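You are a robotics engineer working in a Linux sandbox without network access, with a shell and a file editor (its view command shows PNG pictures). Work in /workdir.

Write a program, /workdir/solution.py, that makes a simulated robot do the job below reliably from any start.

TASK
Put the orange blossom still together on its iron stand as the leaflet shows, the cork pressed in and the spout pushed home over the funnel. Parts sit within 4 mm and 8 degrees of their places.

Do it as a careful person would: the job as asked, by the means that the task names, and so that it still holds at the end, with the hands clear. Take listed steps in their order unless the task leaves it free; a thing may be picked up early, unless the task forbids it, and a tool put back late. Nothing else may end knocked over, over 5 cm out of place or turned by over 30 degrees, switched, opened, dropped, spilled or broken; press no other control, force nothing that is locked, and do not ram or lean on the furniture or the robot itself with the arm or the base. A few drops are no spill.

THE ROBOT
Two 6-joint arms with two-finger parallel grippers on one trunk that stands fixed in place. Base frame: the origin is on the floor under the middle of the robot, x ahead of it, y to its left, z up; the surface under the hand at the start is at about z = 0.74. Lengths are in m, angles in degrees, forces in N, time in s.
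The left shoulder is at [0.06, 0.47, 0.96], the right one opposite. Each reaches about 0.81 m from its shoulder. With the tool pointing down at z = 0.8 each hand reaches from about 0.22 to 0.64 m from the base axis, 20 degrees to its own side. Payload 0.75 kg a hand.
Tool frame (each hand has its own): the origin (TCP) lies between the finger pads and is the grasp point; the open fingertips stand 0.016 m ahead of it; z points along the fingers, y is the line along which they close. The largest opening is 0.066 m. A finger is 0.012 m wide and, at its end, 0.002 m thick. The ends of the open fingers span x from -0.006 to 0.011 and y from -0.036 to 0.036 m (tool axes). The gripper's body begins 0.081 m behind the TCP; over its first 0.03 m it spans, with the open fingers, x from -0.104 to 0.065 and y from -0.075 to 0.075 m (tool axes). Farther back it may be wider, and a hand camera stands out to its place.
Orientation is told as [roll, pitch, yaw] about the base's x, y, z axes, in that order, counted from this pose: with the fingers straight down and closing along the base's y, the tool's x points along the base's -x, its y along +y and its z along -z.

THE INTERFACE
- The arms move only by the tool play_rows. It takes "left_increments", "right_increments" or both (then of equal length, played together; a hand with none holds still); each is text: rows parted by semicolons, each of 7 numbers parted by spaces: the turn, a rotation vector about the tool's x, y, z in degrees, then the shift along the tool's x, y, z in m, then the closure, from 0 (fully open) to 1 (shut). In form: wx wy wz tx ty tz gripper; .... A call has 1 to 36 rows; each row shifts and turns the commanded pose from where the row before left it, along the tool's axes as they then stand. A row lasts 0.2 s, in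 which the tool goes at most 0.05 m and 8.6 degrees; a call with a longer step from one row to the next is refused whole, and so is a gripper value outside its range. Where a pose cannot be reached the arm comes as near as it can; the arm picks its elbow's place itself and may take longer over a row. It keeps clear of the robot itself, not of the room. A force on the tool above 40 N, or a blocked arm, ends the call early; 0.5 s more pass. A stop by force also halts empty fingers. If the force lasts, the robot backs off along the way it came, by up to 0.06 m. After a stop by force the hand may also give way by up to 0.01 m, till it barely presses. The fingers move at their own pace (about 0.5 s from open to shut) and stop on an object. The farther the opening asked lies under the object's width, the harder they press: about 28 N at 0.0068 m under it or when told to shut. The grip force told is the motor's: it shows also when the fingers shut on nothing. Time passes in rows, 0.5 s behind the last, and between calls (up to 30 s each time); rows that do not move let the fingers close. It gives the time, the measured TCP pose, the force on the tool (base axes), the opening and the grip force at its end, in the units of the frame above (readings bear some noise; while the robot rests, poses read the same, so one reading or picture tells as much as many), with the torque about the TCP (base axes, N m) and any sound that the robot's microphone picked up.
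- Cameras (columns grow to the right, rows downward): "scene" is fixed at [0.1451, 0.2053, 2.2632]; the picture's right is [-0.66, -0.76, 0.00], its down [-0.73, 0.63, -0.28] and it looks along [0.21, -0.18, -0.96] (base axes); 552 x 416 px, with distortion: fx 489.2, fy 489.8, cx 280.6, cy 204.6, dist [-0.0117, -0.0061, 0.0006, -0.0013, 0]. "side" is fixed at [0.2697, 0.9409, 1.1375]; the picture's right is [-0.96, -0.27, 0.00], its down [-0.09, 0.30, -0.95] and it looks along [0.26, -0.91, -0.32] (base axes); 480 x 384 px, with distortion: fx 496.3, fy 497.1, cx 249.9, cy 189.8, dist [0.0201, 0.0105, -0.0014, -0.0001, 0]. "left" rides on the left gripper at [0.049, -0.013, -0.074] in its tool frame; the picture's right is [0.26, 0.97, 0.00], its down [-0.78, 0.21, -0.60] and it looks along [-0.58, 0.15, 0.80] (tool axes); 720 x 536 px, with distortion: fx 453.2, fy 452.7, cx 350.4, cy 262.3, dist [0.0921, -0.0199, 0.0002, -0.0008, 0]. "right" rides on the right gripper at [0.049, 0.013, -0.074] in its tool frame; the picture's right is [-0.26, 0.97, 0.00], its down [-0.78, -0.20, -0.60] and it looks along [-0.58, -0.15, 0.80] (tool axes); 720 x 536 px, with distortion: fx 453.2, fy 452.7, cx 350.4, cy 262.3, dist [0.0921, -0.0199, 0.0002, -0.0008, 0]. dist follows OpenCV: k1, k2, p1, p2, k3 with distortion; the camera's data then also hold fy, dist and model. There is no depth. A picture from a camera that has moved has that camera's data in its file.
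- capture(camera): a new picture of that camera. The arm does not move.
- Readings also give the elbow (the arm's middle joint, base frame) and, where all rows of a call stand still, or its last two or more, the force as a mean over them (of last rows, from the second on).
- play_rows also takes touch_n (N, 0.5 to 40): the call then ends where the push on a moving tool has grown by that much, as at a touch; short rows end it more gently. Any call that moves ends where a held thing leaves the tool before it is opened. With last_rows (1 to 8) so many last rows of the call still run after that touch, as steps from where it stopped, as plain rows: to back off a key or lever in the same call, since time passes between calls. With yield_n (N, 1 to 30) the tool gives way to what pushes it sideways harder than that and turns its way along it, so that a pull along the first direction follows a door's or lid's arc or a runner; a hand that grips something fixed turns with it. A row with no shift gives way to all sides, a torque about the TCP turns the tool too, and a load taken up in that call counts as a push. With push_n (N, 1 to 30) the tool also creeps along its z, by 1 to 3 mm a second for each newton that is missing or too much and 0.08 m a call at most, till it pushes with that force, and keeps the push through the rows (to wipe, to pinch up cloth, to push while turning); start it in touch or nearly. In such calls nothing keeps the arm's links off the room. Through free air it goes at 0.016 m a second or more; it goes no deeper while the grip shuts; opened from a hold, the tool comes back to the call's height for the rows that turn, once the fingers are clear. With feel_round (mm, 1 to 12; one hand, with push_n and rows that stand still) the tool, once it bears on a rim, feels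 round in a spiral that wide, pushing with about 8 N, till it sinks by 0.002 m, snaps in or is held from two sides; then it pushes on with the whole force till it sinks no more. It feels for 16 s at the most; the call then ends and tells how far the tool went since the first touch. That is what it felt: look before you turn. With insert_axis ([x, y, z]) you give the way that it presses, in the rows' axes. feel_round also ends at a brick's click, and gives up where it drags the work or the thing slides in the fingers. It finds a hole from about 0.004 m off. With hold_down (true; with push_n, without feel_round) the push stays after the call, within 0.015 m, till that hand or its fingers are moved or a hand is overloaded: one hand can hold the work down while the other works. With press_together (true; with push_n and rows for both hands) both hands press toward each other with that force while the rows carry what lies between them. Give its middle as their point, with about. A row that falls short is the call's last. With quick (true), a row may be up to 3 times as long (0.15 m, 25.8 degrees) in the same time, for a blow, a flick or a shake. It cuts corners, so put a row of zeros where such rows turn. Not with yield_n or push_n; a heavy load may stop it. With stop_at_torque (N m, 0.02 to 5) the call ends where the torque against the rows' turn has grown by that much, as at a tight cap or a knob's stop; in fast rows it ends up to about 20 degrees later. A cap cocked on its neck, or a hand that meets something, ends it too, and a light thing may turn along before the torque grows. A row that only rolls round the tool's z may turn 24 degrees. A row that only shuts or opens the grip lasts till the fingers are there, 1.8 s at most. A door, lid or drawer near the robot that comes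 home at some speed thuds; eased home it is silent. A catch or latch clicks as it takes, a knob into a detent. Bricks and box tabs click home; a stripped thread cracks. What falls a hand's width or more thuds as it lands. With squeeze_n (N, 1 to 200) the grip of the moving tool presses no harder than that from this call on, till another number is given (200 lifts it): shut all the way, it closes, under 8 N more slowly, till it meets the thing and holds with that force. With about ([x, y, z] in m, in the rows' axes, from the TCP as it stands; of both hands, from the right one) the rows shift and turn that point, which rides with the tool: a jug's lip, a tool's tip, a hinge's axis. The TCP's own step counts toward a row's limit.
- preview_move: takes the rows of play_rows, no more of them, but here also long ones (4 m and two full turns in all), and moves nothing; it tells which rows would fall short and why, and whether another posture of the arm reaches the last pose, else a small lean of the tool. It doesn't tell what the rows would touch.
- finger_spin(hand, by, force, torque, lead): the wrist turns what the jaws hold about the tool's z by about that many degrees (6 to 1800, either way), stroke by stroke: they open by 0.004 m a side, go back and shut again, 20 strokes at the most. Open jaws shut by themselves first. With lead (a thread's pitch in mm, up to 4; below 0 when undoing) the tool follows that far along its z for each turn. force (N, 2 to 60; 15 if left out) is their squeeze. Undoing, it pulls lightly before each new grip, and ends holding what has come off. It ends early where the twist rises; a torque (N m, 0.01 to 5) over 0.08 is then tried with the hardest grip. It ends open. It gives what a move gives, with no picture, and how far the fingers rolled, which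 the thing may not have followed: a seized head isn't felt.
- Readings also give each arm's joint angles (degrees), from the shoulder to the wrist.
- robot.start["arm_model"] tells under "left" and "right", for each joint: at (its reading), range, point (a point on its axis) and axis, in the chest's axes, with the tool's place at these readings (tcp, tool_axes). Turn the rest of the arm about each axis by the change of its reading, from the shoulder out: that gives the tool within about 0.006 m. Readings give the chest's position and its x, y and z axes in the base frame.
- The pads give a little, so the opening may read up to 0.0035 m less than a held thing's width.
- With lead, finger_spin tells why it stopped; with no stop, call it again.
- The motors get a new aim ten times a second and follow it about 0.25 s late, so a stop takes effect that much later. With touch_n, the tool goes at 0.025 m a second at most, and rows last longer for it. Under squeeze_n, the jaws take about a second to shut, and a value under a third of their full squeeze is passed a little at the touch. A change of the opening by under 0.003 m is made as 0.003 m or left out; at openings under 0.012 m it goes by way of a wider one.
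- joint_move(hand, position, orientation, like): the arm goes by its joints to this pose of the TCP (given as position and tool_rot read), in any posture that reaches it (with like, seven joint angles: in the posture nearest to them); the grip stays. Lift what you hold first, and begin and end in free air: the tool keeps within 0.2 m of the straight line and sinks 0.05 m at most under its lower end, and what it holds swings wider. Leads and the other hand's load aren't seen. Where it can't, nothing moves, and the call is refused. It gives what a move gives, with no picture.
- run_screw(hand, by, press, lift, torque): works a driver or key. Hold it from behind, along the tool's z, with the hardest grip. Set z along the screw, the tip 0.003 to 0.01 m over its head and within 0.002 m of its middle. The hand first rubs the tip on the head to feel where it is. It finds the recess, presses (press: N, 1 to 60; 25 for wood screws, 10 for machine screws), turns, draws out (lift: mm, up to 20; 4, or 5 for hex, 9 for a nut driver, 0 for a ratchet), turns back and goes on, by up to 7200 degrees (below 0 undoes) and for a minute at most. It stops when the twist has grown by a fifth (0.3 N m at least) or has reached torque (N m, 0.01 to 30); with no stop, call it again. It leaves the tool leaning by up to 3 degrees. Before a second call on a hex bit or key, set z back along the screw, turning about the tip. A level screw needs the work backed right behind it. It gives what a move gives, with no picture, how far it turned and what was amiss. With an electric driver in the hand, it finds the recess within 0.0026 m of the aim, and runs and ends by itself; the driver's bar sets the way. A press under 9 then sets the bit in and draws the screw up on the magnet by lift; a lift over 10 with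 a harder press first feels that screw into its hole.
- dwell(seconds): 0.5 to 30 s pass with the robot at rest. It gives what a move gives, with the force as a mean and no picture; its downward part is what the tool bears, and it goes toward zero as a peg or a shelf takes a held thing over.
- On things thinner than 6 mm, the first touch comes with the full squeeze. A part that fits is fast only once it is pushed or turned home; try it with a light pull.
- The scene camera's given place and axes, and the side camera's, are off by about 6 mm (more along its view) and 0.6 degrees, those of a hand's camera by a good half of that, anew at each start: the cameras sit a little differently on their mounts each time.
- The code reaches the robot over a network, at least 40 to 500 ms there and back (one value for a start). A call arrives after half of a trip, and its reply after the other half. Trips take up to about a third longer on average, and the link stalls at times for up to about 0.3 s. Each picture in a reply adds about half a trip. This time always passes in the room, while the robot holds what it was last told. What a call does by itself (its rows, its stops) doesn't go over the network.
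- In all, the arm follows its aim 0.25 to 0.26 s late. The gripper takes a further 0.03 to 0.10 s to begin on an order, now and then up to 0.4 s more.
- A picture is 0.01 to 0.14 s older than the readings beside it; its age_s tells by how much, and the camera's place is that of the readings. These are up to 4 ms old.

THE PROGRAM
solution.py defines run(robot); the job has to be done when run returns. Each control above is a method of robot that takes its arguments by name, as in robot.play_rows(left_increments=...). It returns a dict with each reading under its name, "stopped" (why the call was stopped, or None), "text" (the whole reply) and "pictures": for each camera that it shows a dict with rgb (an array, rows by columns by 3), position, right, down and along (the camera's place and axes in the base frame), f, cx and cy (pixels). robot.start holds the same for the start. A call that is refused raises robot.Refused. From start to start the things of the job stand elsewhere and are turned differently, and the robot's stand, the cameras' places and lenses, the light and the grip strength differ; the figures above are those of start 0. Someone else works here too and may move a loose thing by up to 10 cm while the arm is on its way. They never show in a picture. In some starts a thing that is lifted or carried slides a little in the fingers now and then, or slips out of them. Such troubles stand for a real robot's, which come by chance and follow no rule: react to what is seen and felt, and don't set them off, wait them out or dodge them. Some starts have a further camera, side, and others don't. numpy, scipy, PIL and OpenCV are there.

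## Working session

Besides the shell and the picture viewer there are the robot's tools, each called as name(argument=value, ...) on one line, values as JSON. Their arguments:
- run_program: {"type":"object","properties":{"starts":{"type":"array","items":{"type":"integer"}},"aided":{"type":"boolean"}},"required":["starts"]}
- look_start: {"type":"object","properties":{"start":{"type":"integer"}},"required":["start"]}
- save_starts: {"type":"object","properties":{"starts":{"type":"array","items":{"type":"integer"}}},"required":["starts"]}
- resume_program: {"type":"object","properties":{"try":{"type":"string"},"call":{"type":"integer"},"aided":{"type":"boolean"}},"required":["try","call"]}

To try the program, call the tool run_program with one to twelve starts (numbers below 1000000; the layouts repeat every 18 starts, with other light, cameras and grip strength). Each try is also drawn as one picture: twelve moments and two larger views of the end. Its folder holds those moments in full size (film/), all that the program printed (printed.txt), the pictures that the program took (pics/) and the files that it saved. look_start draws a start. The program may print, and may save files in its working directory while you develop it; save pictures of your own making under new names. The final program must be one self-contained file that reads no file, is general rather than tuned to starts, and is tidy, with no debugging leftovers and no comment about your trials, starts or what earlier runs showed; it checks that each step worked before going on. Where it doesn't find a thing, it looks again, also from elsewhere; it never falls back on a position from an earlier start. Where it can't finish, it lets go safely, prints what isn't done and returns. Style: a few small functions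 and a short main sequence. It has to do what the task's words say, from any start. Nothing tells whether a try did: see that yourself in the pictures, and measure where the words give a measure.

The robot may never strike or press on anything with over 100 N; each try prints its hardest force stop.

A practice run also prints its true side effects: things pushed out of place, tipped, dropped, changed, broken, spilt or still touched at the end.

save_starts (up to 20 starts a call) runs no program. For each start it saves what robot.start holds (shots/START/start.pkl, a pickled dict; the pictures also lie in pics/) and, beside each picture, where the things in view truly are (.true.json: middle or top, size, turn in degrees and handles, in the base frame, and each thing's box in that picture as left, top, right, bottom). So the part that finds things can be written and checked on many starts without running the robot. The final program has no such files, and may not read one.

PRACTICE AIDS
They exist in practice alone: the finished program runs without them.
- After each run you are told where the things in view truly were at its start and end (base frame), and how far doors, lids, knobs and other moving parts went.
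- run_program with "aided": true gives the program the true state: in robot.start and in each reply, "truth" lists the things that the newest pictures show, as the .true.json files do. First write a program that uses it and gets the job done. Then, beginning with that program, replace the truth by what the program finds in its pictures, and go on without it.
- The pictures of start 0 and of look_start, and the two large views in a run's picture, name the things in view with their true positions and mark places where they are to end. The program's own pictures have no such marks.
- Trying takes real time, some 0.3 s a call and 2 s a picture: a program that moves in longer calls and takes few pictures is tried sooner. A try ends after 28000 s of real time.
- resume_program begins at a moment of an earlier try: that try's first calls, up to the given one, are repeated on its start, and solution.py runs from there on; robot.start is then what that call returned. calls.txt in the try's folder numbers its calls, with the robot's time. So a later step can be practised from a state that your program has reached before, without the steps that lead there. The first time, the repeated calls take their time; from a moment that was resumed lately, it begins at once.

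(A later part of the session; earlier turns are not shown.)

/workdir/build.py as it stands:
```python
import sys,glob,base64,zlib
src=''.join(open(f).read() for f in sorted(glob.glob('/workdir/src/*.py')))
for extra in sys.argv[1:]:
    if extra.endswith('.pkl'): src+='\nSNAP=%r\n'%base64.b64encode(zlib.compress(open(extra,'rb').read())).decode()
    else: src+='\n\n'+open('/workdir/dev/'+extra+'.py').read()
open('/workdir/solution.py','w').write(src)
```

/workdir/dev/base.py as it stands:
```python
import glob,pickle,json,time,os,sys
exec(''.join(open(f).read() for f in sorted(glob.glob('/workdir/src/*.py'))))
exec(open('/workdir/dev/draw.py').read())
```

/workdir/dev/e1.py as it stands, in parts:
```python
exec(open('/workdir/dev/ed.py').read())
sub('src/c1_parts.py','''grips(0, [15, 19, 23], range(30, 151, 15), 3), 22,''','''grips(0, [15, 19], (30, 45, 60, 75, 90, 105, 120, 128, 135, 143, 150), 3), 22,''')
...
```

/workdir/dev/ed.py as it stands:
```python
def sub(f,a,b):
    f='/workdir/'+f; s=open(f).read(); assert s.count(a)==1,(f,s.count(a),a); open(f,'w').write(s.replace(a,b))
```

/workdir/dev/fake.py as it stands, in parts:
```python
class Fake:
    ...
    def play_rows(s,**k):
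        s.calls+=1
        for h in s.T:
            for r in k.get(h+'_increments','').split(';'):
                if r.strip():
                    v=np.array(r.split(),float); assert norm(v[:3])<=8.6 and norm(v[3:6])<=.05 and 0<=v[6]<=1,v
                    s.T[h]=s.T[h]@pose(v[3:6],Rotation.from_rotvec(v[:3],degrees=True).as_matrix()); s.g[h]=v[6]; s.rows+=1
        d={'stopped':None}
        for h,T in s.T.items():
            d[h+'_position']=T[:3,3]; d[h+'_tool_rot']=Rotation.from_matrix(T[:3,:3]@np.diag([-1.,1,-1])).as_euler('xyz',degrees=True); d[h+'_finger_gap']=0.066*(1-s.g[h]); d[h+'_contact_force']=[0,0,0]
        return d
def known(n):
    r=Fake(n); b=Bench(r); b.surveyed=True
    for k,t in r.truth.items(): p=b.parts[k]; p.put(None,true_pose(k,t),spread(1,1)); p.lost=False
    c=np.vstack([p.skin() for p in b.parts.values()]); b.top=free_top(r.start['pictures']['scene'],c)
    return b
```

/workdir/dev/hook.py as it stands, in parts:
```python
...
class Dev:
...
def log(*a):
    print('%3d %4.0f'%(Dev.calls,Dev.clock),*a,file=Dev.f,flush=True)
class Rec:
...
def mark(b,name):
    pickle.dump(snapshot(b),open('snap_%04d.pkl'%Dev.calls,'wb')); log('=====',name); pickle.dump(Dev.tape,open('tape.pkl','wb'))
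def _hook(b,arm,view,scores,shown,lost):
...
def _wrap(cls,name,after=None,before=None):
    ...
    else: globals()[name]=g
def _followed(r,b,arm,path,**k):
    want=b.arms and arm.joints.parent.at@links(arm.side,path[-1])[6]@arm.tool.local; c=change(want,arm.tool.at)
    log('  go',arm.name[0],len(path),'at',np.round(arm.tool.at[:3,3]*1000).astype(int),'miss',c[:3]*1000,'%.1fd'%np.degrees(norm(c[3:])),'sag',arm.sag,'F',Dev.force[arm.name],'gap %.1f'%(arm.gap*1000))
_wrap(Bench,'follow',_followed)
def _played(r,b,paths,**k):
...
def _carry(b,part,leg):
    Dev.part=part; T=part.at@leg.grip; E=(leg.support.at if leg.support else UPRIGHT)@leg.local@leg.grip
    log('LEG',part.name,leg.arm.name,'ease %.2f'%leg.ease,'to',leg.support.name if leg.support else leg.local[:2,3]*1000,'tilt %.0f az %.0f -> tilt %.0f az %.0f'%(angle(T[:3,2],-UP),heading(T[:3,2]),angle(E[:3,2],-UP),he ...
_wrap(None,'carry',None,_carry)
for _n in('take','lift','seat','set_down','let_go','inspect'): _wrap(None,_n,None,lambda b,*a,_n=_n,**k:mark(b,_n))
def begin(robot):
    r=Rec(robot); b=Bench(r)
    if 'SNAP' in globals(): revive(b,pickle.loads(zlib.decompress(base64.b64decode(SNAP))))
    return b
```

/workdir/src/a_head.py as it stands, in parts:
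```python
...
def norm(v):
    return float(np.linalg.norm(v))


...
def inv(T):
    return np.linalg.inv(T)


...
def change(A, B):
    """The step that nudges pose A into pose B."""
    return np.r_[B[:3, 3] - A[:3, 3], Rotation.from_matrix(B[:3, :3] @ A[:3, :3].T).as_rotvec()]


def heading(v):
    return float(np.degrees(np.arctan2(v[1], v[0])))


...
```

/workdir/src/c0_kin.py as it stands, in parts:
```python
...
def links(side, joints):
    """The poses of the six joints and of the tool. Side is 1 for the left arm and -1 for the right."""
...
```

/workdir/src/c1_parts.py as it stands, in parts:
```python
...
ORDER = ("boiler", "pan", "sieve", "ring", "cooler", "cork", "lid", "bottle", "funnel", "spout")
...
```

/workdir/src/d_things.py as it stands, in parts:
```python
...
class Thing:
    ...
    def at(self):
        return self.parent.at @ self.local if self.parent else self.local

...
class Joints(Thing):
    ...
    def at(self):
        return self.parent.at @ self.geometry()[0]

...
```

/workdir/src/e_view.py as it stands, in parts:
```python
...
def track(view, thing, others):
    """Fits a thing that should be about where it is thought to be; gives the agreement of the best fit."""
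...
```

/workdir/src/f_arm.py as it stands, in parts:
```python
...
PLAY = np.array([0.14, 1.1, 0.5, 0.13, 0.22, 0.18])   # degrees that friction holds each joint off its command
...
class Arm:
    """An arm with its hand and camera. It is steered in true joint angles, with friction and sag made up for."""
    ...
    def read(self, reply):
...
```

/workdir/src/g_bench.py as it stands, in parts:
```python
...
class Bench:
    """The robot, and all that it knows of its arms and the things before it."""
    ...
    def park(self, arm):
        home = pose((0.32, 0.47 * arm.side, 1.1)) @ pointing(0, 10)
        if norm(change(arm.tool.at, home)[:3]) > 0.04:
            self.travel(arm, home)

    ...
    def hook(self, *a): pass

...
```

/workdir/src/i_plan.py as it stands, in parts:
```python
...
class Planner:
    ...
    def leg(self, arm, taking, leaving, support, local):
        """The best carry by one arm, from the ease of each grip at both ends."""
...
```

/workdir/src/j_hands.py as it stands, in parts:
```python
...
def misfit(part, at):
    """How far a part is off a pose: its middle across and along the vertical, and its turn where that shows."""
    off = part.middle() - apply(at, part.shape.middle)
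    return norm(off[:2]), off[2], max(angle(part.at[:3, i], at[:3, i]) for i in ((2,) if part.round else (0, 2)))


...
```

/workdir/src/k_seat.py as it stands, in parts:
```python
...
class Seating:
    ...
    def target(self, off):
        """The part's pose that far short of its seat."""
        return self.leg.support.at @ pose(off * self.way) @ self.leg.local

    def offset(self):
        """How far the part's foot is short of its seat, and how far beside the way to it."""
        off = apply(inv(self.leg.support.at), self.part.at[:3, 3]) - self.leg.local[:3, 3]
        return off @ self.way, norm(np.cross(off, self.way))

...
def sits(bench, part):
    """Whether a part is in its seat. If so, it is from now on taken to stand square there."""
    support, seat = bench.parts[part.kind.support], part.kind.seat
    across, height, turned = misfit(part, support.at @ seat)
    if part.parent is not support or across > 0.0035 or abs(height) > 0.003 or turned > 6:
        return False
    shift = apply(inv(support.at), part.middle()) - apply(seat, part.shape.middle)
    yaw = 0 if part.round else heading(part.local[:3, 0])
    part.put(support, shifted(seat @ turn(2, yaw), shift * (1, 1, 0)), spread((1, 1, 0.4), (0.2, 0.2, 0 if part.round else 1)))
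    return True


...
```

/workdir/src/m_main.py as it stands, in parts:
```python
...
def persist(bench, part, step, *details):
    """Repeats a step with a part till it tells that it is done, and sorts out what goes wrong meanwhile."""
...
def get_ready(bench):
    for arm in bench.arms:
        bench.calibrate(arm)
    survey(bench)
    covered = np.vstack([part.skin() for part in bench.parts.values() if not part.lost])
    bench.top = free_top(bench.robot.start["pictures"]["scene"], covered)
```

```bash
cd /workdir && python3 - <<'E'
exec(open('/workdir/dev/ed.py').read())
sub('dev/hook.py','''def _followed(r,b,arm,path,**k):
    want=b.arms and arm.joints.parent.at@links(arm.side,path[-1])[6]@arm.tool.local; c=change(want,arm.tool.at)
    log('  go',arm.name[0],len(path),'at',np.round(arm.tool.at[:3,3]*1000).astype(int),'miss',c[:3]*1000,'%.1fd'%np.degrees(norm(c[3:])),'sag',arm.sag,'F',Dev.force[arm.name],'gap %.1f'%(arm.gap*1000))
''','''def _followed(r,b,paths,**k):
  for arm,path in paths.items():
    want=b.arms and arm.joints.parent.at@links(arm.side,path[-1])[6]@arm.tool.local; c=change(want,arm.tool.at)
    log('  go',arm.name[0],len(path),'at',np.round(arm.tool.at[:3,3]*1000).astype(int),'miss',c[:3]*1000,'%.1fd'%np.degrees(norm(c[3:])),'sag',arm.sag,'F',arm.force,'gap %.1f'%(arm.gap*1000))
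''')
sub('dev/hook.py','''    Dev.part=part; T=part.at@leg.grip;''','''    Dev.part=part
    if leg.arm is None: return log('LEG none')
    T=part.at@leg.grip;''')
sub('dev/hook.py','''for _n in('take','lift','seat','set_down','let_go','inspect'): _wrap(None,_n,None,lambda b,*a,_n=_n,**k:mark(b,_n))
''','''for _n in('take','set_down','let_go','inspect','recover'): _wrap(None,_n,None,lambda b,*a,_n=_n,**k:mark(b,_n))
for _n in('run','press','brace','lower','rise'): _wrap(Seating,_n,None,lambda s,*a,_n=_n,**k:mark(s.bench,'seat.'+_n))
_wrap(Seating,'look',lambda r,s,*a:log('offset %.1f %.1f turned %.1f'%(*(1000*np.array(s.offset())),misfit(s.part,s.target(0))[2])))
def _part(b,p,*a): Dev.part=p
_wrap(None,'inspect',None,_part)
def _sat(r,b,p):
    if p.parent: log('SITS',p.name,r,'%.1f %.1f %.1f'%tuple(np.array(misfit(p,b.parts[p.kind.support].at@p.kind.seat))*(1000,1000,1)))
_wrap(None,'sits',_sat)
def _pull(b,arm,grip,track):
    Dev.part=b.parts['stand']; log('LEG pull',arm.name,*['%s %.0f'%(1000*t[:2,3],heading(t[:3,0])) for t in track[[0,-1]]])
_wrap(None,'pull',None,_pull)
''')
sub('dev/hook.py','''pickle.dump(Dev.tape,open('tape.pkl','wb'))''','''name in('end','inspect') and pickle.dump(Dev.tape,open('tape.pkl','wb'))''')
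E
cat > dev/x6.py <<'E'
def run(robot):
    b=begin(robot)
    try:
        if b.top is None: get_ready(b)
        if b.parts['boiler'].parent is None: persist(b,b.parts['stand'],shift_stand)
        for name in ORDER:
            Dev.part=b.parts[name]; persist(b,b.parts[name],fit)
        for a in b.arms: b.park(a)
        print('done')
    except Exception: log(traceback.format_exc()); print(traceback.format_exc()[-300:])
    mark(b,'end')
E
cat > dev/t37.py <<'E'
exec(open('/workdir/dev/base.py').read()); exec(open('/workdir/dev/fake.py').read())
os.makedirs('/tmp/fk%s'%sys.argv[1],exist_ok=True); os.chdir('/tmp/fk%s'%sys.argv[1])
exec(open('/workdir/dev/hook.py').read())
def look(s,arm):
    for p in s.parts.values(): p.lost=False
    return list(s.parts.values())
Bench.look=look; Arm.holds=lambda s:s.held is not None
_ho=Arm.hold
def hold(s,part,grip): _ho(s,part,inv(part.at)@s.tool.at)
Arm.hold=hold
def learn(s,moved): s.sag=np.zeros(6)
Arm.learn=learn; PLAY[:]=1e-6
for n in map(int,sys.argv[1:]):
    b=known(n); b.robot=Rec(b.robot); t0=time.time(); Dev.calls=0
    try:
        persist(b,b.parts['stand'],shift_stand)
        for name in ORDER: persist(b,b.parts[name],fit)
        for a in b.arms: b.park(a)
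    except Exception: print(traceback.format_exc()[-600:])
    print(n,'calls',Dev.calls,'rows',b.robot.r.rows,'%.0fs'%(time.time()-t0),flush=True)
E
(OMP_NUM_THREADS=1 timeout 560 python3 dev/t37.py 7 8 > v/a.txt 2>&1 &) ; OMP_NUM_THREADS=1 timeout 560 python3 dev/t37.py 13 11 > v/b.txt 2>&1; sleep 15; cat v/a.txt v/b.txt; grep -h "Trying\|LEG" /tmp/fk7/log.txt /tmp/fk13/log.txt | grep Trying | head -20
```

```text
Traceback (most recent call last):
  File "/workdir/dev/t37.py", line 16, in <module>
    persist(b,b.parts['stand'],shift_stand)
    ~~~~~~~^^^^^^^^^^^^^^^^^^^^^^^^^^^^^^^^
  File "<string>", line 1843, in persist
  File "<string>", line 1816, in shift_stand
  File "<string>", line 66, in g
  File "<string>", line 1803, in pull
  File "<string>", line 66, in g
  File "<string>", line 1419, in take
  File "<string>", line 67, in g
  File "<string>", line 79, in <lambda>
KeyError: 'left_gripper_force'

7 calls 7 rows 48 1s
Traceback (most recent call last):
  File "/workdir/dev/t37.py", line 16, in <module>
    persist(b,b.parts['stand'],shift_stand)
    ~~~~~~~^^^^^^^^^^^^^^^^^^^^^^^^^^^^^^^^
  File "<string>", line 1843, in persist
  File "<string>", line 1814, in shift_stand
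  File "<string>", line 1843, in persist
  File "<string>", line 1625, in put_aside
  File "<string>", line 66, in g
  File "<string>", line 1615, in carry
  File "<string>", line 66, in g
  File "<string>", line 1419, in take
  File "<string>", line 67, in g
  File "<string>", line 79, in <lambda>
KeyError: 'left_gripper_force'

8 calls 9 rows 88 3s
Traceback (most recent call last):
  File "/workdir/dev/t37.py", line 16, in <module>
    persist(b,b.parts['stand'],shift_stand)
    ~~~~~~~^^^^^^^^^^^^^^^^^^^^^^^^^^^^^^^^
  File "<string>", line 1843, in persist
  File "<string>", line 1814, in shift_stand
  File "<string>", line 1843, in persist
  File "<string>", line 1625, in put_aside
  File "<string>", line 66, in g
  File "<string>", line 1615, in carry
  File "<string>", line 66, in g
  File "<string>", line 1419, in take
  File "<string>", line 67, in g
  File "<string>", line 79, in <lambda>
KeyError: 'left_gripper_force'

13 calls 10 rows 111 3s
Traceback (most recent call last):
  File "/workdir/dev/t37.py", line 16, in <module>
    persist(b,b.parts['stand'],shift_stand)
    ~~~~~~~^^^^^^^^^^^^^^^^^^^^^^^^^^^^^^^^
  File "<string>", line 1843, in persist
  File "<string>", line 1814, in shift_stand
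  File "<string>", line 1843, in persist
  File "<string>", line 1625, in put_aside
  File "<string>", line 66, in g
  File "<string>", line 1615, in carry
  File "<string>", line 66, in g
  File "<string>", line 1419, in take
  File "<string>", line 67, in g
  File "<string>", line 79, in <lambda>
KeyError: 'left_gripper_force'

11 calls 8 rows 71 2s
```

```bash
cd /workdir && sed -i "s/d\[h+'_contact_force'\]=\[0,0,0\]/d[h+'_contact_force']=[0,0,0]; d[h+'_gripper_force']=0/" dev/fake.py && sed -i "s/\[-600:\]/[-250:]/" dev/t37.py; (OMP_NUM_THREADS=1 timeout 560 python3 dev/t37.py 7 8 > v/a.txt 2>&1 &) ; OMP_NUM_THREADS=1 timeout 560 python3 dev/t37.py 13 11 > v/b.txt 2>&1; sleep 15; cat v/a.txt v/b.txt; grep -h "Trying\|LEG" /tmp/fk7/log.txt /tmp/fk13/log.txt | grep -B1 Trying | head -20
```

```text
ent call last):
  File "/workdir/dev/t37.py", line 17, in <module>
    for name in ORDER: persist(b,b.parts[name],fit)
                       ~~~~~~~^^^^^^^^^^^^^^^^^^^^^
  File "<string>", line 1848, in persist
Trouble: the cork could not be placed

7 calls 361 rows 2957 45s
ent call last):
  File "/workdir/dev/t37.py", line 17, in <module>
    for name in ORDER: persist(b,b.parts[name],fit)
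                       ~~~~~~~^^^^^^^^^^^^^^^^^^^^^
  File "<string>", line 1848, in persist
Trouble: the cork could not be placed

8 calls 441 rows 3517 52s
ent call last):
  File "/workdir/dev/t37.py", line 17, in <module>
    for name in ORDER: persist(b,b.parts[name],fit)
                       ~~~~~~~^^^^^^^^^^^^^^^^^^^^^
  File "<string>", line 1848, in persist
Trouble: the cork could not be placed

13 calls 379 rows 3094 54s
11 calls 307 rows 2883 61s
```

```bash
cd /workdir && grep -h "Trying\|LEG" /tmp/fk7/log.txt | cut -c1-200 | sed -n '1,22p'; grep -n -m1 -B22 "Trying" /tmp/fk7/log.txt | cut -c1-150
```

```text
  2    0 LEG pull left [ 536.   21.] 53 [ 495.7   63.3] 84
 23    0 LEG boiler left ease 0.95 to stand tilt 20 az -50 -> tilt 20 az -56
 46    0 LEG pan left ease 1.00 to boiler tilt 20 az 22 -> tilt 20 az -6
 66    0 LEG sieve left ease 0.84 to pan tilt 25 az -146 -> tilt 25 az -26
 92    0 LEG ring left ease 1.00 to pan tilt 20 az 12 -> tilt 20 az -6
112    0 LEG cooler right ease 0.46 to [ 619. -318.] tilt 30 az -7 -> tilt 30 az -90
127    0 LEG cooler right ease 0.77 to pan tilt 30 az 80 -> tilt 30 az 74
148    0 LEG cork right ease 0.65 to cooler tilt 52 az 0 -> tilt 128 az 64
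171    0 LEG cork right ease 1.00 to cooler tilt 30 az 64 -> tilt 30 az 54
193    0 LEG cork right ease 1.00 to cooler tilt 30 az 64 -> tilt 30 az 54
214    0 LEG cork right ease 1.00 to cooler tilt 30 az 64 -> tilt 30 az 54
235    0 LEG cork right ease 1.00 to cooler tilt 30 az 64 -> tilt 30 az 54
256    0 LEG cork right ease 1.00 to cooler tilt 30 az 64 -> tilt 30 az 54
277    0 LEG cork right ease 1.00 to cooler tilt 30 az 104 -> tilt 30 az 54
298    0 LEG cork right ease 1.00 to cooler tilt 30 az 64 -> tilt 30 az 54
319    0 LEG cork right ease 1.00 to cooler tilt 30 az 64 -> tilt 30 az 54
340    0 LEG cork right ease 1.00 to cooler tilt 30 az 64 -> tilt 30 az 54
  3    0 LEG funnel left ease 1.00 to [ 488.  309.] tilt 30 az -68 -> tilt 30 az 90
 20    0 LEG spout left ease 1.00 to [ 335.8   44.3] tilt 0 az 104 -> tilt 0 az -120
 35    0 LEG pull right [620. -60.] 101 [ 562.4    3.2] 63
 57    0 LEG pull left [ 562.4    3.2] 63 [ 512.4   61.3] 96
 77    0 LEG pull right [ 512.4   61.3] 96 [ 498.3   70.8] 87
```

```bash
cd /workdir && python3 - <<'E'
exec(open('/workdir/dev/ed.py').read())
sub('src/k_seat.py','''abs(height) > 0.003 or''','''not -0.005 < height < 0.003 or''')
E
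python3 build.py draw hook x6 && python3 -c "import ast;ast.parse(open('/workdir/solution.py').read())"
```

```text
(no output)
```

run_program(starts=[7,13,15,8,11,3], aided=true)

```text
start 7: the program ran to its end; ended at 522 s after 249 calls; force stops 0; side effects: still cooler is still touched; still cooler does not stay where it was left; picture: runs/018_start7/film.png
truly, at the start (base frame, m): iron stand middle [0.536, 0.021, 0.748], turned 53.0 degrees; copper boiler middle [0.464, 0.525, 0.79], turned -90.0 degrees; blossom pan middle [0.705, 0.501, 0.776], turned 172.0 degrees; sieve disc middle [0.394, 0.369, 0.755], turned 84.0 degrees; cork ring middle [0.619, 0.297, 0.745], turned -88.0 degrees; copper cooler middle [0.715, -0.26, 0.792], turned 173.0 degrees; copper lid middle [0.43, -0.452, 0.765], turned 147.0 degrees; blossom water bottle middle [0.471, -0.274, 0.792], turned 11.0 degrees; tin funnel middle [0.512, -0.19, 0.763], turned 161.0 degrees; spout pipe middle [0.327, 0.124, 0.748], turned -71.0 degrees; cork stopper middle [0.42, -0.168, 0.753], turned 37.0 degrees; stopper block middle [0.335, -0.1, 0.749], turned -90.0 degrees; funnel block middle [0.345, -0.015, 0.751], turned -90.0 degrees
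truly, at the end (base frame, m): iron stand middle [0.492, 0.061, 0.748], turned 80.0 degrees; copper boiler middle [0.484, 0.001, 0.795], turned 173.0 degrees; blossom pan middle [0.484, 0.0, 0.869], turned 100.0 degrees; sieve disc middle [0.485, -0.001, 0.864], turned -23.0 degrees; cork ring middle [0.485, -0.001, 0.907], turned -27.0 degrees; copper cooler middle [0.708, -0.266, 0.807], turned 170.0 degrees; copper lid middle [0.43, -0.452, 0.765], turned 147.0 degrees; blossom water bottle middle [0.471, -0.274, 0.792], turned 11.0 degrees; tin funnel middle [0.512, -0.19, 0.763], turned 161.0 degrees; spout pipe middle [0.327, 0.124, 0.748], turned -71.0 degrees; cork stopper middle [0.42, -0.168, 0.753], turned 37.0 degrees; orange blossom tin middle [0.88, -0.48, 0.815], turned -115.0 degrees; leaflet middle [0.83, 0.062, 0.873], turned -82.0 degrees; stopper block middle [0.335, -0.1, 0.749], turned -90.0 degrees
    ~~~~~~~~~^^^^^^^
  File "solution.py", line 1950, in g
    r=f(*a,**k)
  File "solution.py", line 934, in play
    raise Trouble(f"the arm stopped ({cut_short})")
<run_path>.Trouble: the arm stopped (stopped in row 3 (right hand): the arm was blocked; the commanded pose is now the measured one)

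start 13: the program ran to its end; ended at 1568 s after 784 calls; force stops 1, the hardest at 41 N; side effects: still seal is still touched; still spout is still touched; picture: runs/018_start13/film.png
truly, at the start (base frame, m): iron stand middle [0.563, 0.093, 0.748], turned 76.0 degrees; copper boiler middle [0.434, 0.581, 0.79], turned -154.0 degrees; blossom pan middle [0.664, 0.519, 0.776], turned -138.0 degrees; sieve disc middle [0.382, 0.354, 0.755], turned -55.0 degrees; cork ring middle [0.591, 0.322, 0.745], turned -1.0 degrees; copper cooler middle [0.629, -0.338, 0.792], turned 118.0 degrees; copper lid middle [0.382, -0.372, 0.765], turned -135.0 degrees; blossom water bottle middle [0.397, -0.18, 0.792], turned -127.0 degrees; tin funnel middle [0.412, -0.043, 0.763], turned 87.0 degrees; spout pipe middle [0.344, 0.095, 0.748], turned -112.0 degrees; cork stopper middle [0.525, -0.081, 0.753], turned 137.0 degrees; stopper block middle [0.335, -0.1, 0.749], turned -90.0 degrees; funnel block middle [0.345, -0.015, 0.751], turned -90.0 degrees
truly, at the end (base frame, m): iron stand middle [0.497, 0.056, 0.748], turned 79.0 degrees; copper boiler middle [0.517, -0.097, 0.807], turned 20.0 degrees; blossom pan middle [0.533, -0.181, 0.803], turned 16.0 degrees; sieve disc middle [0.588, -0.271, 0.758], turned -151.0 degrees; cork ring middle [0.167, -0.03, 0.103], turned 87.0 degrees; copper cooler middle [0.393, 0.059, 0.812], turned 66.0 degrees; copper lid middle [0.622, 0.088, 0.765], turned 40.0 degrees; blossom water bottle middle [0.515, 0.144, 0.797], turned -126.0 degrees; tin funnel middle [0.515, 0.144, 0.854], turned 97.0 degrees; spout pipe middle [0.571, 0.611, 0.784], turned -138.0 degrees; cork stopper middle [0.388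, -0.026, 0.768], turned 66.0 degrees; funnel block middle [0.341, -0.017, 0.751], turned -92.0 degrees; stopper block middle [0.335, -0.1, 0.749], turned -90.0 degrees; rose petal tin middle [0.88, 0.62, 0.805], turned -65.0 degrees
f(*a,**k)
  File "solution.py", line 934, in play
    raise Trouble(f"the arm stopped ({cut_short})")
<run_path>.Trouble: the arm stopped (stopped in row 3 (left hand): the force on the tool passed its limit at 41 N (the readings are from after the stop); the commanded pose is now the measured one)

start 15: the program ran to its end; ended at 4471 s after 1811 calls; force stops 0; side effects: none; picture: runs/018_start15/film.png
truly, at the start (base frame, m): iron stand middle [0.566, -0.059, 0.748], turned 93.0 degrees; copper boiler middle [0.425, 0.372, 0.79], turned -153.0 degrees; blossom pan middle [0.637, 0.349, 0.776], turned -100.0 degrees; sieve disc middle [0.339, 0.141, 0.755], turned 166.0 degrees; cork ring middle [0.562, 0.172, 0.745], turned -91.0 degrees; copper cooler middle [0.674, -0.412, 0.792], turned -3.0 degrees; copper lid middle [0.436, -0.466, 0.765], turned -50.0 degrees; blossom water bottle middle [0.341, -0.318, 0.792], turned -79.0 degrees; tin funnel middle [0.49, -0.281, 0.763], turned 72.0 degrees; spout pipe middle [0.346, -0.006, 0.748], turned -73.0 degrees; cork stopper middle [0.278, -0.218, 0.753], turned -100.0 degrees; stopper block middle [0.335, -0.2, 0.749], turned -90.0 degrees; funnel block middle [0.345, -0.115, 0.751], turned -90.0 degrees
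truly, at the end (base frame, m): iron stand middle [0.505, 0.07, 0.748], turned 83.0 degrees; copper boiler middle [0.488, 0.006, 0.805], turned 104.0 degrees; blossom pan middle [0.637, 0.349, 0.776], turned -100.0 degrees; sieve disc middle [0.339, 0.141, 0.755], turned 166.0 degrees; cork ring middle [0.547, 0.511, 0.745], turned -154.0 degrees; copper cooler middle [0.674, -0.412, 0.792], turned -3.0 degrees; copper lid middle [0.436, -0.466, 0.765], turned -50.0 degrees; blossom water bottle middle [0.341, -0.318, 0.792], turned -79.0 degrees; tin funnel middle [0.49, -0.281, 0.763], turned 72.0 degrees; spout pipe middle [0.346, -0.006, 0.748], turned -73.0 degrees; cork stopper middle [0.278, -0.218, 0.753], turned -100.0 degrees; funnel block middle [0.345, -0.115, 0.751], turned -90.0 degrees; stopper block middle [0.335, -0.2, 0.749], turned -90.0 degrees; leaflet middle [0.788, -0.033, 0.873], turned -90.0 degrees
"solution.py", line 1993, in run
    Dev.part=b.parts[name]; persist(b,b.parts[name],fit)
                            ~~~~~~~^^^^^^^^^^^^^^^^^^^^^
  File "solution.py", line 1848, in persist
    raise Trouble(f"the {part.name} could not be placed")
<run_path>.Trouble: the boiler could not be placed

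start 8: the program ran to its end; ended at 556 s after 295 calls; force stops 0; side effects: still cooler is still touched; picture: runs/018_start8/film.png
truly, at the start (base frame, m): iron stand middle [0.62, -0.06, 0.748], turned 101.0 degrees; copper boiler middle [0.44, 0.44, 0.79], turned 10.0 degrees; blossom pan middle [0.638, 0.425, 0.776], turned -91.0 degrees; sieve disc middle [0.399, 0.219, 0.755], turned -169.0 degrees; cork ring middle [0.604, 0.239, 0.745], turned 162.0 degrees; copper cooler middle [0.66, -0.339, 0.792], turned 170.0 degrees; copper lid middle [0.406, -0.491, 0.765], turned 173.0 degrees; blossom water bottle middle [0.492, -0.261, 0.792], turned -117.0 degrees; tin funnel middle [0.472, -0.019, 0.763], turned 32.0 degrees; spout pipe middle [0.408, 0.084, 0.748], turned -76.0 degrees; cork stopper middle [0.362, -0.262, 0.753], turned -86.0 degrees; stopper block middle [0.385, -0.15, 0.749], turned -90.0 degrees; funnel block middle [0.395, -0.065, 0.751], turned -90.0 degrees
truly, at the end (base frame, m): iron stand middle [0.502, 0.048, 0.748], turned 93.0 degrees; copper boiler middle [0.506, -0.012, 0.795], turned 42.0 degrees; blossom pan middle [0.505, -0.012, 0.869], turned -76.0 degrees; sieve disc middle [0.505, -0.011, 0.864], turned 53.0 degrees; cork ring middle [0.506, -0.011, 0.907], turned 92.0 degrees; copper cooler middle [0.657, -0.346, 0.804], turned 170.0 degrees; copper lid middle [0.406, -0.491, 0.765], turned 173.0 degrees; blossom water bottle middle [0.492, -0.261, 0.792], turned -117.0 degrees; tin funnel middle [0.486, 0.309, 0.763], turned -177.0 degrees; spout pipe middle [0.368, 0.093, 0.748], turned -151.0 degrees; cork stopper middle [0.362, -0.262, 0.753], turned -86.0 degrees; orange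 blossom tin middle [0.93, -0.53, 0.815], turned -115.0 degrees; stopper block middle [0.385, -0.15, 0.749], turned -90.0 degrees; leaflet middle [0.873, 0.006, 0.873], turned -88.0 degrees
    ~~~~~~~~~^^^^^^^
  File "solution.py", line 1950, in g
    r=f(*a,**k)
  File "solution.py", line 934, in play
    raise Trouble(f"the arm stopped ({cut_short})")
<run_path>.Trouble: the arm stopped (stopped in row 3 (right hand): the arm was blocked; the commanded pose is now the measured one)

start 11: the program ran to its end; ended at 1998 s after 836 calls; force stops 0; side effects: none; picture: runs/018_start11/film.png
truly, at the start (base frame, m): iron stand middle [0.584, 0.021, 0.748], turned 123.0 degrees; copper boiler middle [0.466, 0.479, 0.79], turned 11.0 degrees; blossom pan middle [0.697, 0.446, 0.776], turned 71.0 degrees; sieve disc middle [0.419, 0.297, 0.755], turned -104.0 degrees; cork ring middle [0.598, 0.263, 0.745], turned -85.0 degrees; copper cooler middle [0.669, -0.342, 0.792], turned 71.0 degrees; copper lid middle [0.466, -0.424, 0.765], turned 108.0 degrees; blossom water bottle middle [0.486, -0.239, 0.792], turned -137.0 degrees; tin funnel middle [0.388, 0.15, 0.763], turned -103.0 degrees; spout pipe middle [0.395, 0.027, 0.748], turned -91.0 degrees; cork stopper middle [0.321, -0.056, 0.753], turned 155.0 degrees; funnel block middle [0.395, -0.065, 0.751], turned -90.0 degrees; stopper block middle [0.385, -0.15, 0.749], turned -90.0 degrees
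truly, at the end (base frame, m): iron stand middle [0.484, 0.082, 0.748], turned 93.0 degrees; copper boiler middle [0.489, 0.022, 0.795], turned -75.0 degrees; blossom pan middle [0.487, 0.022, 0.869], turned -8.0 degrees; sieve disc middle [0.487, 0.02, 0.864], turned 133.0 degrees; cork ring middle [0.488, 0.021, 0.907], turned -75.0 degrees; copper cooler middle [0.487, 0.025, 0.947], turned 93.0 degrees; copper lid middle [0.488, 0.02, 1.018], turned 85.0 degrees; blossom water bottle middle [0.478, 0.171, 0.797], turned 8.0 degrees; tin funnel middle [0.478, 0.171, 0.854], turned -159.0 degrees; spout pipe middle [0.32, 0.075, 0.748], turned 59.0 degrees; cork stopper middle [0.493, -0.065, 0.979], turned 3.0 degrees; funnel block middle [0.395, -0.065, 0.751], turned -90.0 degrees; stopper block middle [0.385, -0.15, 0.749], turned -90.0 degrees
 "solution.py", line 1993, in run
    Dev.part=b.parts[name]; persist(b,b.parts[name],fit)
                            ~~~~~~~^^^^^^^^^^^^^^^^^^^^^
  File "solution.py", line 1848, in persist
    raise Trouble(f"the {part.name} could not be placed")
<run_path>.Trouble: the spout could not be placed

start 3: the program ran to its end; ended at 724 s after 368 calls; force stops 0; side effects: still pan is still touched; picture: runs/018_start3/film.png
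truly, at the start (base frame, m): iron stand middle [0.604, -0.084, 0.748], turned 166.0 degrees; copper boiler middle [0.425, 0.365, 0.79], turned 65.0 degrees; blossom pan middle [0.646, 0.415, 0.776], turned -11.0 degrees; sieve disc middle [0.4, 0.158, 0.755], turned 38.0 degrees; cork ring middle [0.654, 0.207, 0.745], turned 1.0 degrees; copper cooler middle [0.769, -0.412, 0.792], turned -13.0 degrees; copper lid middle [0.534, -0.505, 0.765], turned -149.0 degrees; blossom water bottle middle [0.372, -0.349, 0.792], turned -74.0 degrees; tin funnel middle [0.585, -0.287, 0.763], turned -25.0 degrees; spout pipe middle [0.394, -0.064, 0.748], turned -95.0 degrees; cork stopper middle [0.524, -0.372, 0.753], turned -9.0 degrees; funnel block middle [0.395, -0.165, 0.751], turned -90.0 degrees; stopper block middle [0.385, -0.25, 0.749], turned -90.0 degrees
truly, at the end (base frame, m): iron stand middle [0.485, 0.067, 0.748], turned 88.0 degrees; copper boiler middle [0.483, 0.009, 0.795], turned 151.0 degrees; blossom pan middle [0.479, 0.009, 0.878], turned 129.0 degrees; sieve disc middle [0.537, 0.264, 0.755], turned 34.0 degrees; cork ring middle [0.654, 0.207, 0.745], turned 1.0 degrees; copper cooler middle [0.769, -0.412, 0.792], turned -13.0 degrees; copper lid middle [0.534, -0.505, 0.765], turned -149.0 degrees; blossom water bottle middle [0.372, -0.349, 0.792], turned -74.0 degrees; tin funnel middle [0.585, -0.287, 0.763], turned -25.0 degrees; spout pipe middle [0.349, 0.162, 0.748], turned 58.0 degrees; cork stopper middle [0.524, -0.372, 0.753], turned -9.0 degrees; funnel block middle [0.395, -0.165, 0.751], turned -90.0 degrees; stopper block middle [0.385, -0.25, 0.749], turned -90.0 degrees
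 947, in move
    self.follow({arm: arm.line(tool, count) for arm, tool in tools.items()})
                      ~~~~~~~~^^^^^^^^^^^^^
  File "solution.py", line 869, in line
    raise Trouble(f"a pose is out of the {self.name} arm's reach")
<run_path>.Trouble: a pose is out of the left arm's reach
```

```bash
cd /workdir && ls && wc -l src/*.py dev/hook.py dev/x6.py && ls runs | tail -12
```

```text
build.py
d
dev
dump.py
mont.py
old
pics
runs
shots
solution.py
src
start0
truth.py
v
  116 src/a_head.py
  153 src/b_shape.py
   69 src/c0_kin.py
   95 src/c1_parts.py
  129 src/d_things.py
  191 src/e_view.py
  129 src/f_arm.py
  184 src/g_bench.py
  146 src/h_find.py
  146 src/i_plan.py
  103 src/j_hands.py
  178 src/k_seat.py
  178 src/l_stand.py
   39 src/m_main.py
  100 dev/hook.py
   11 dev/x6.py
 1967 total
013_start35
014_start17
015_start13
015_start17
016_start17
017_start17
018_start11
018_start13
018_start15
018_start3
018_start7
018_start8
```

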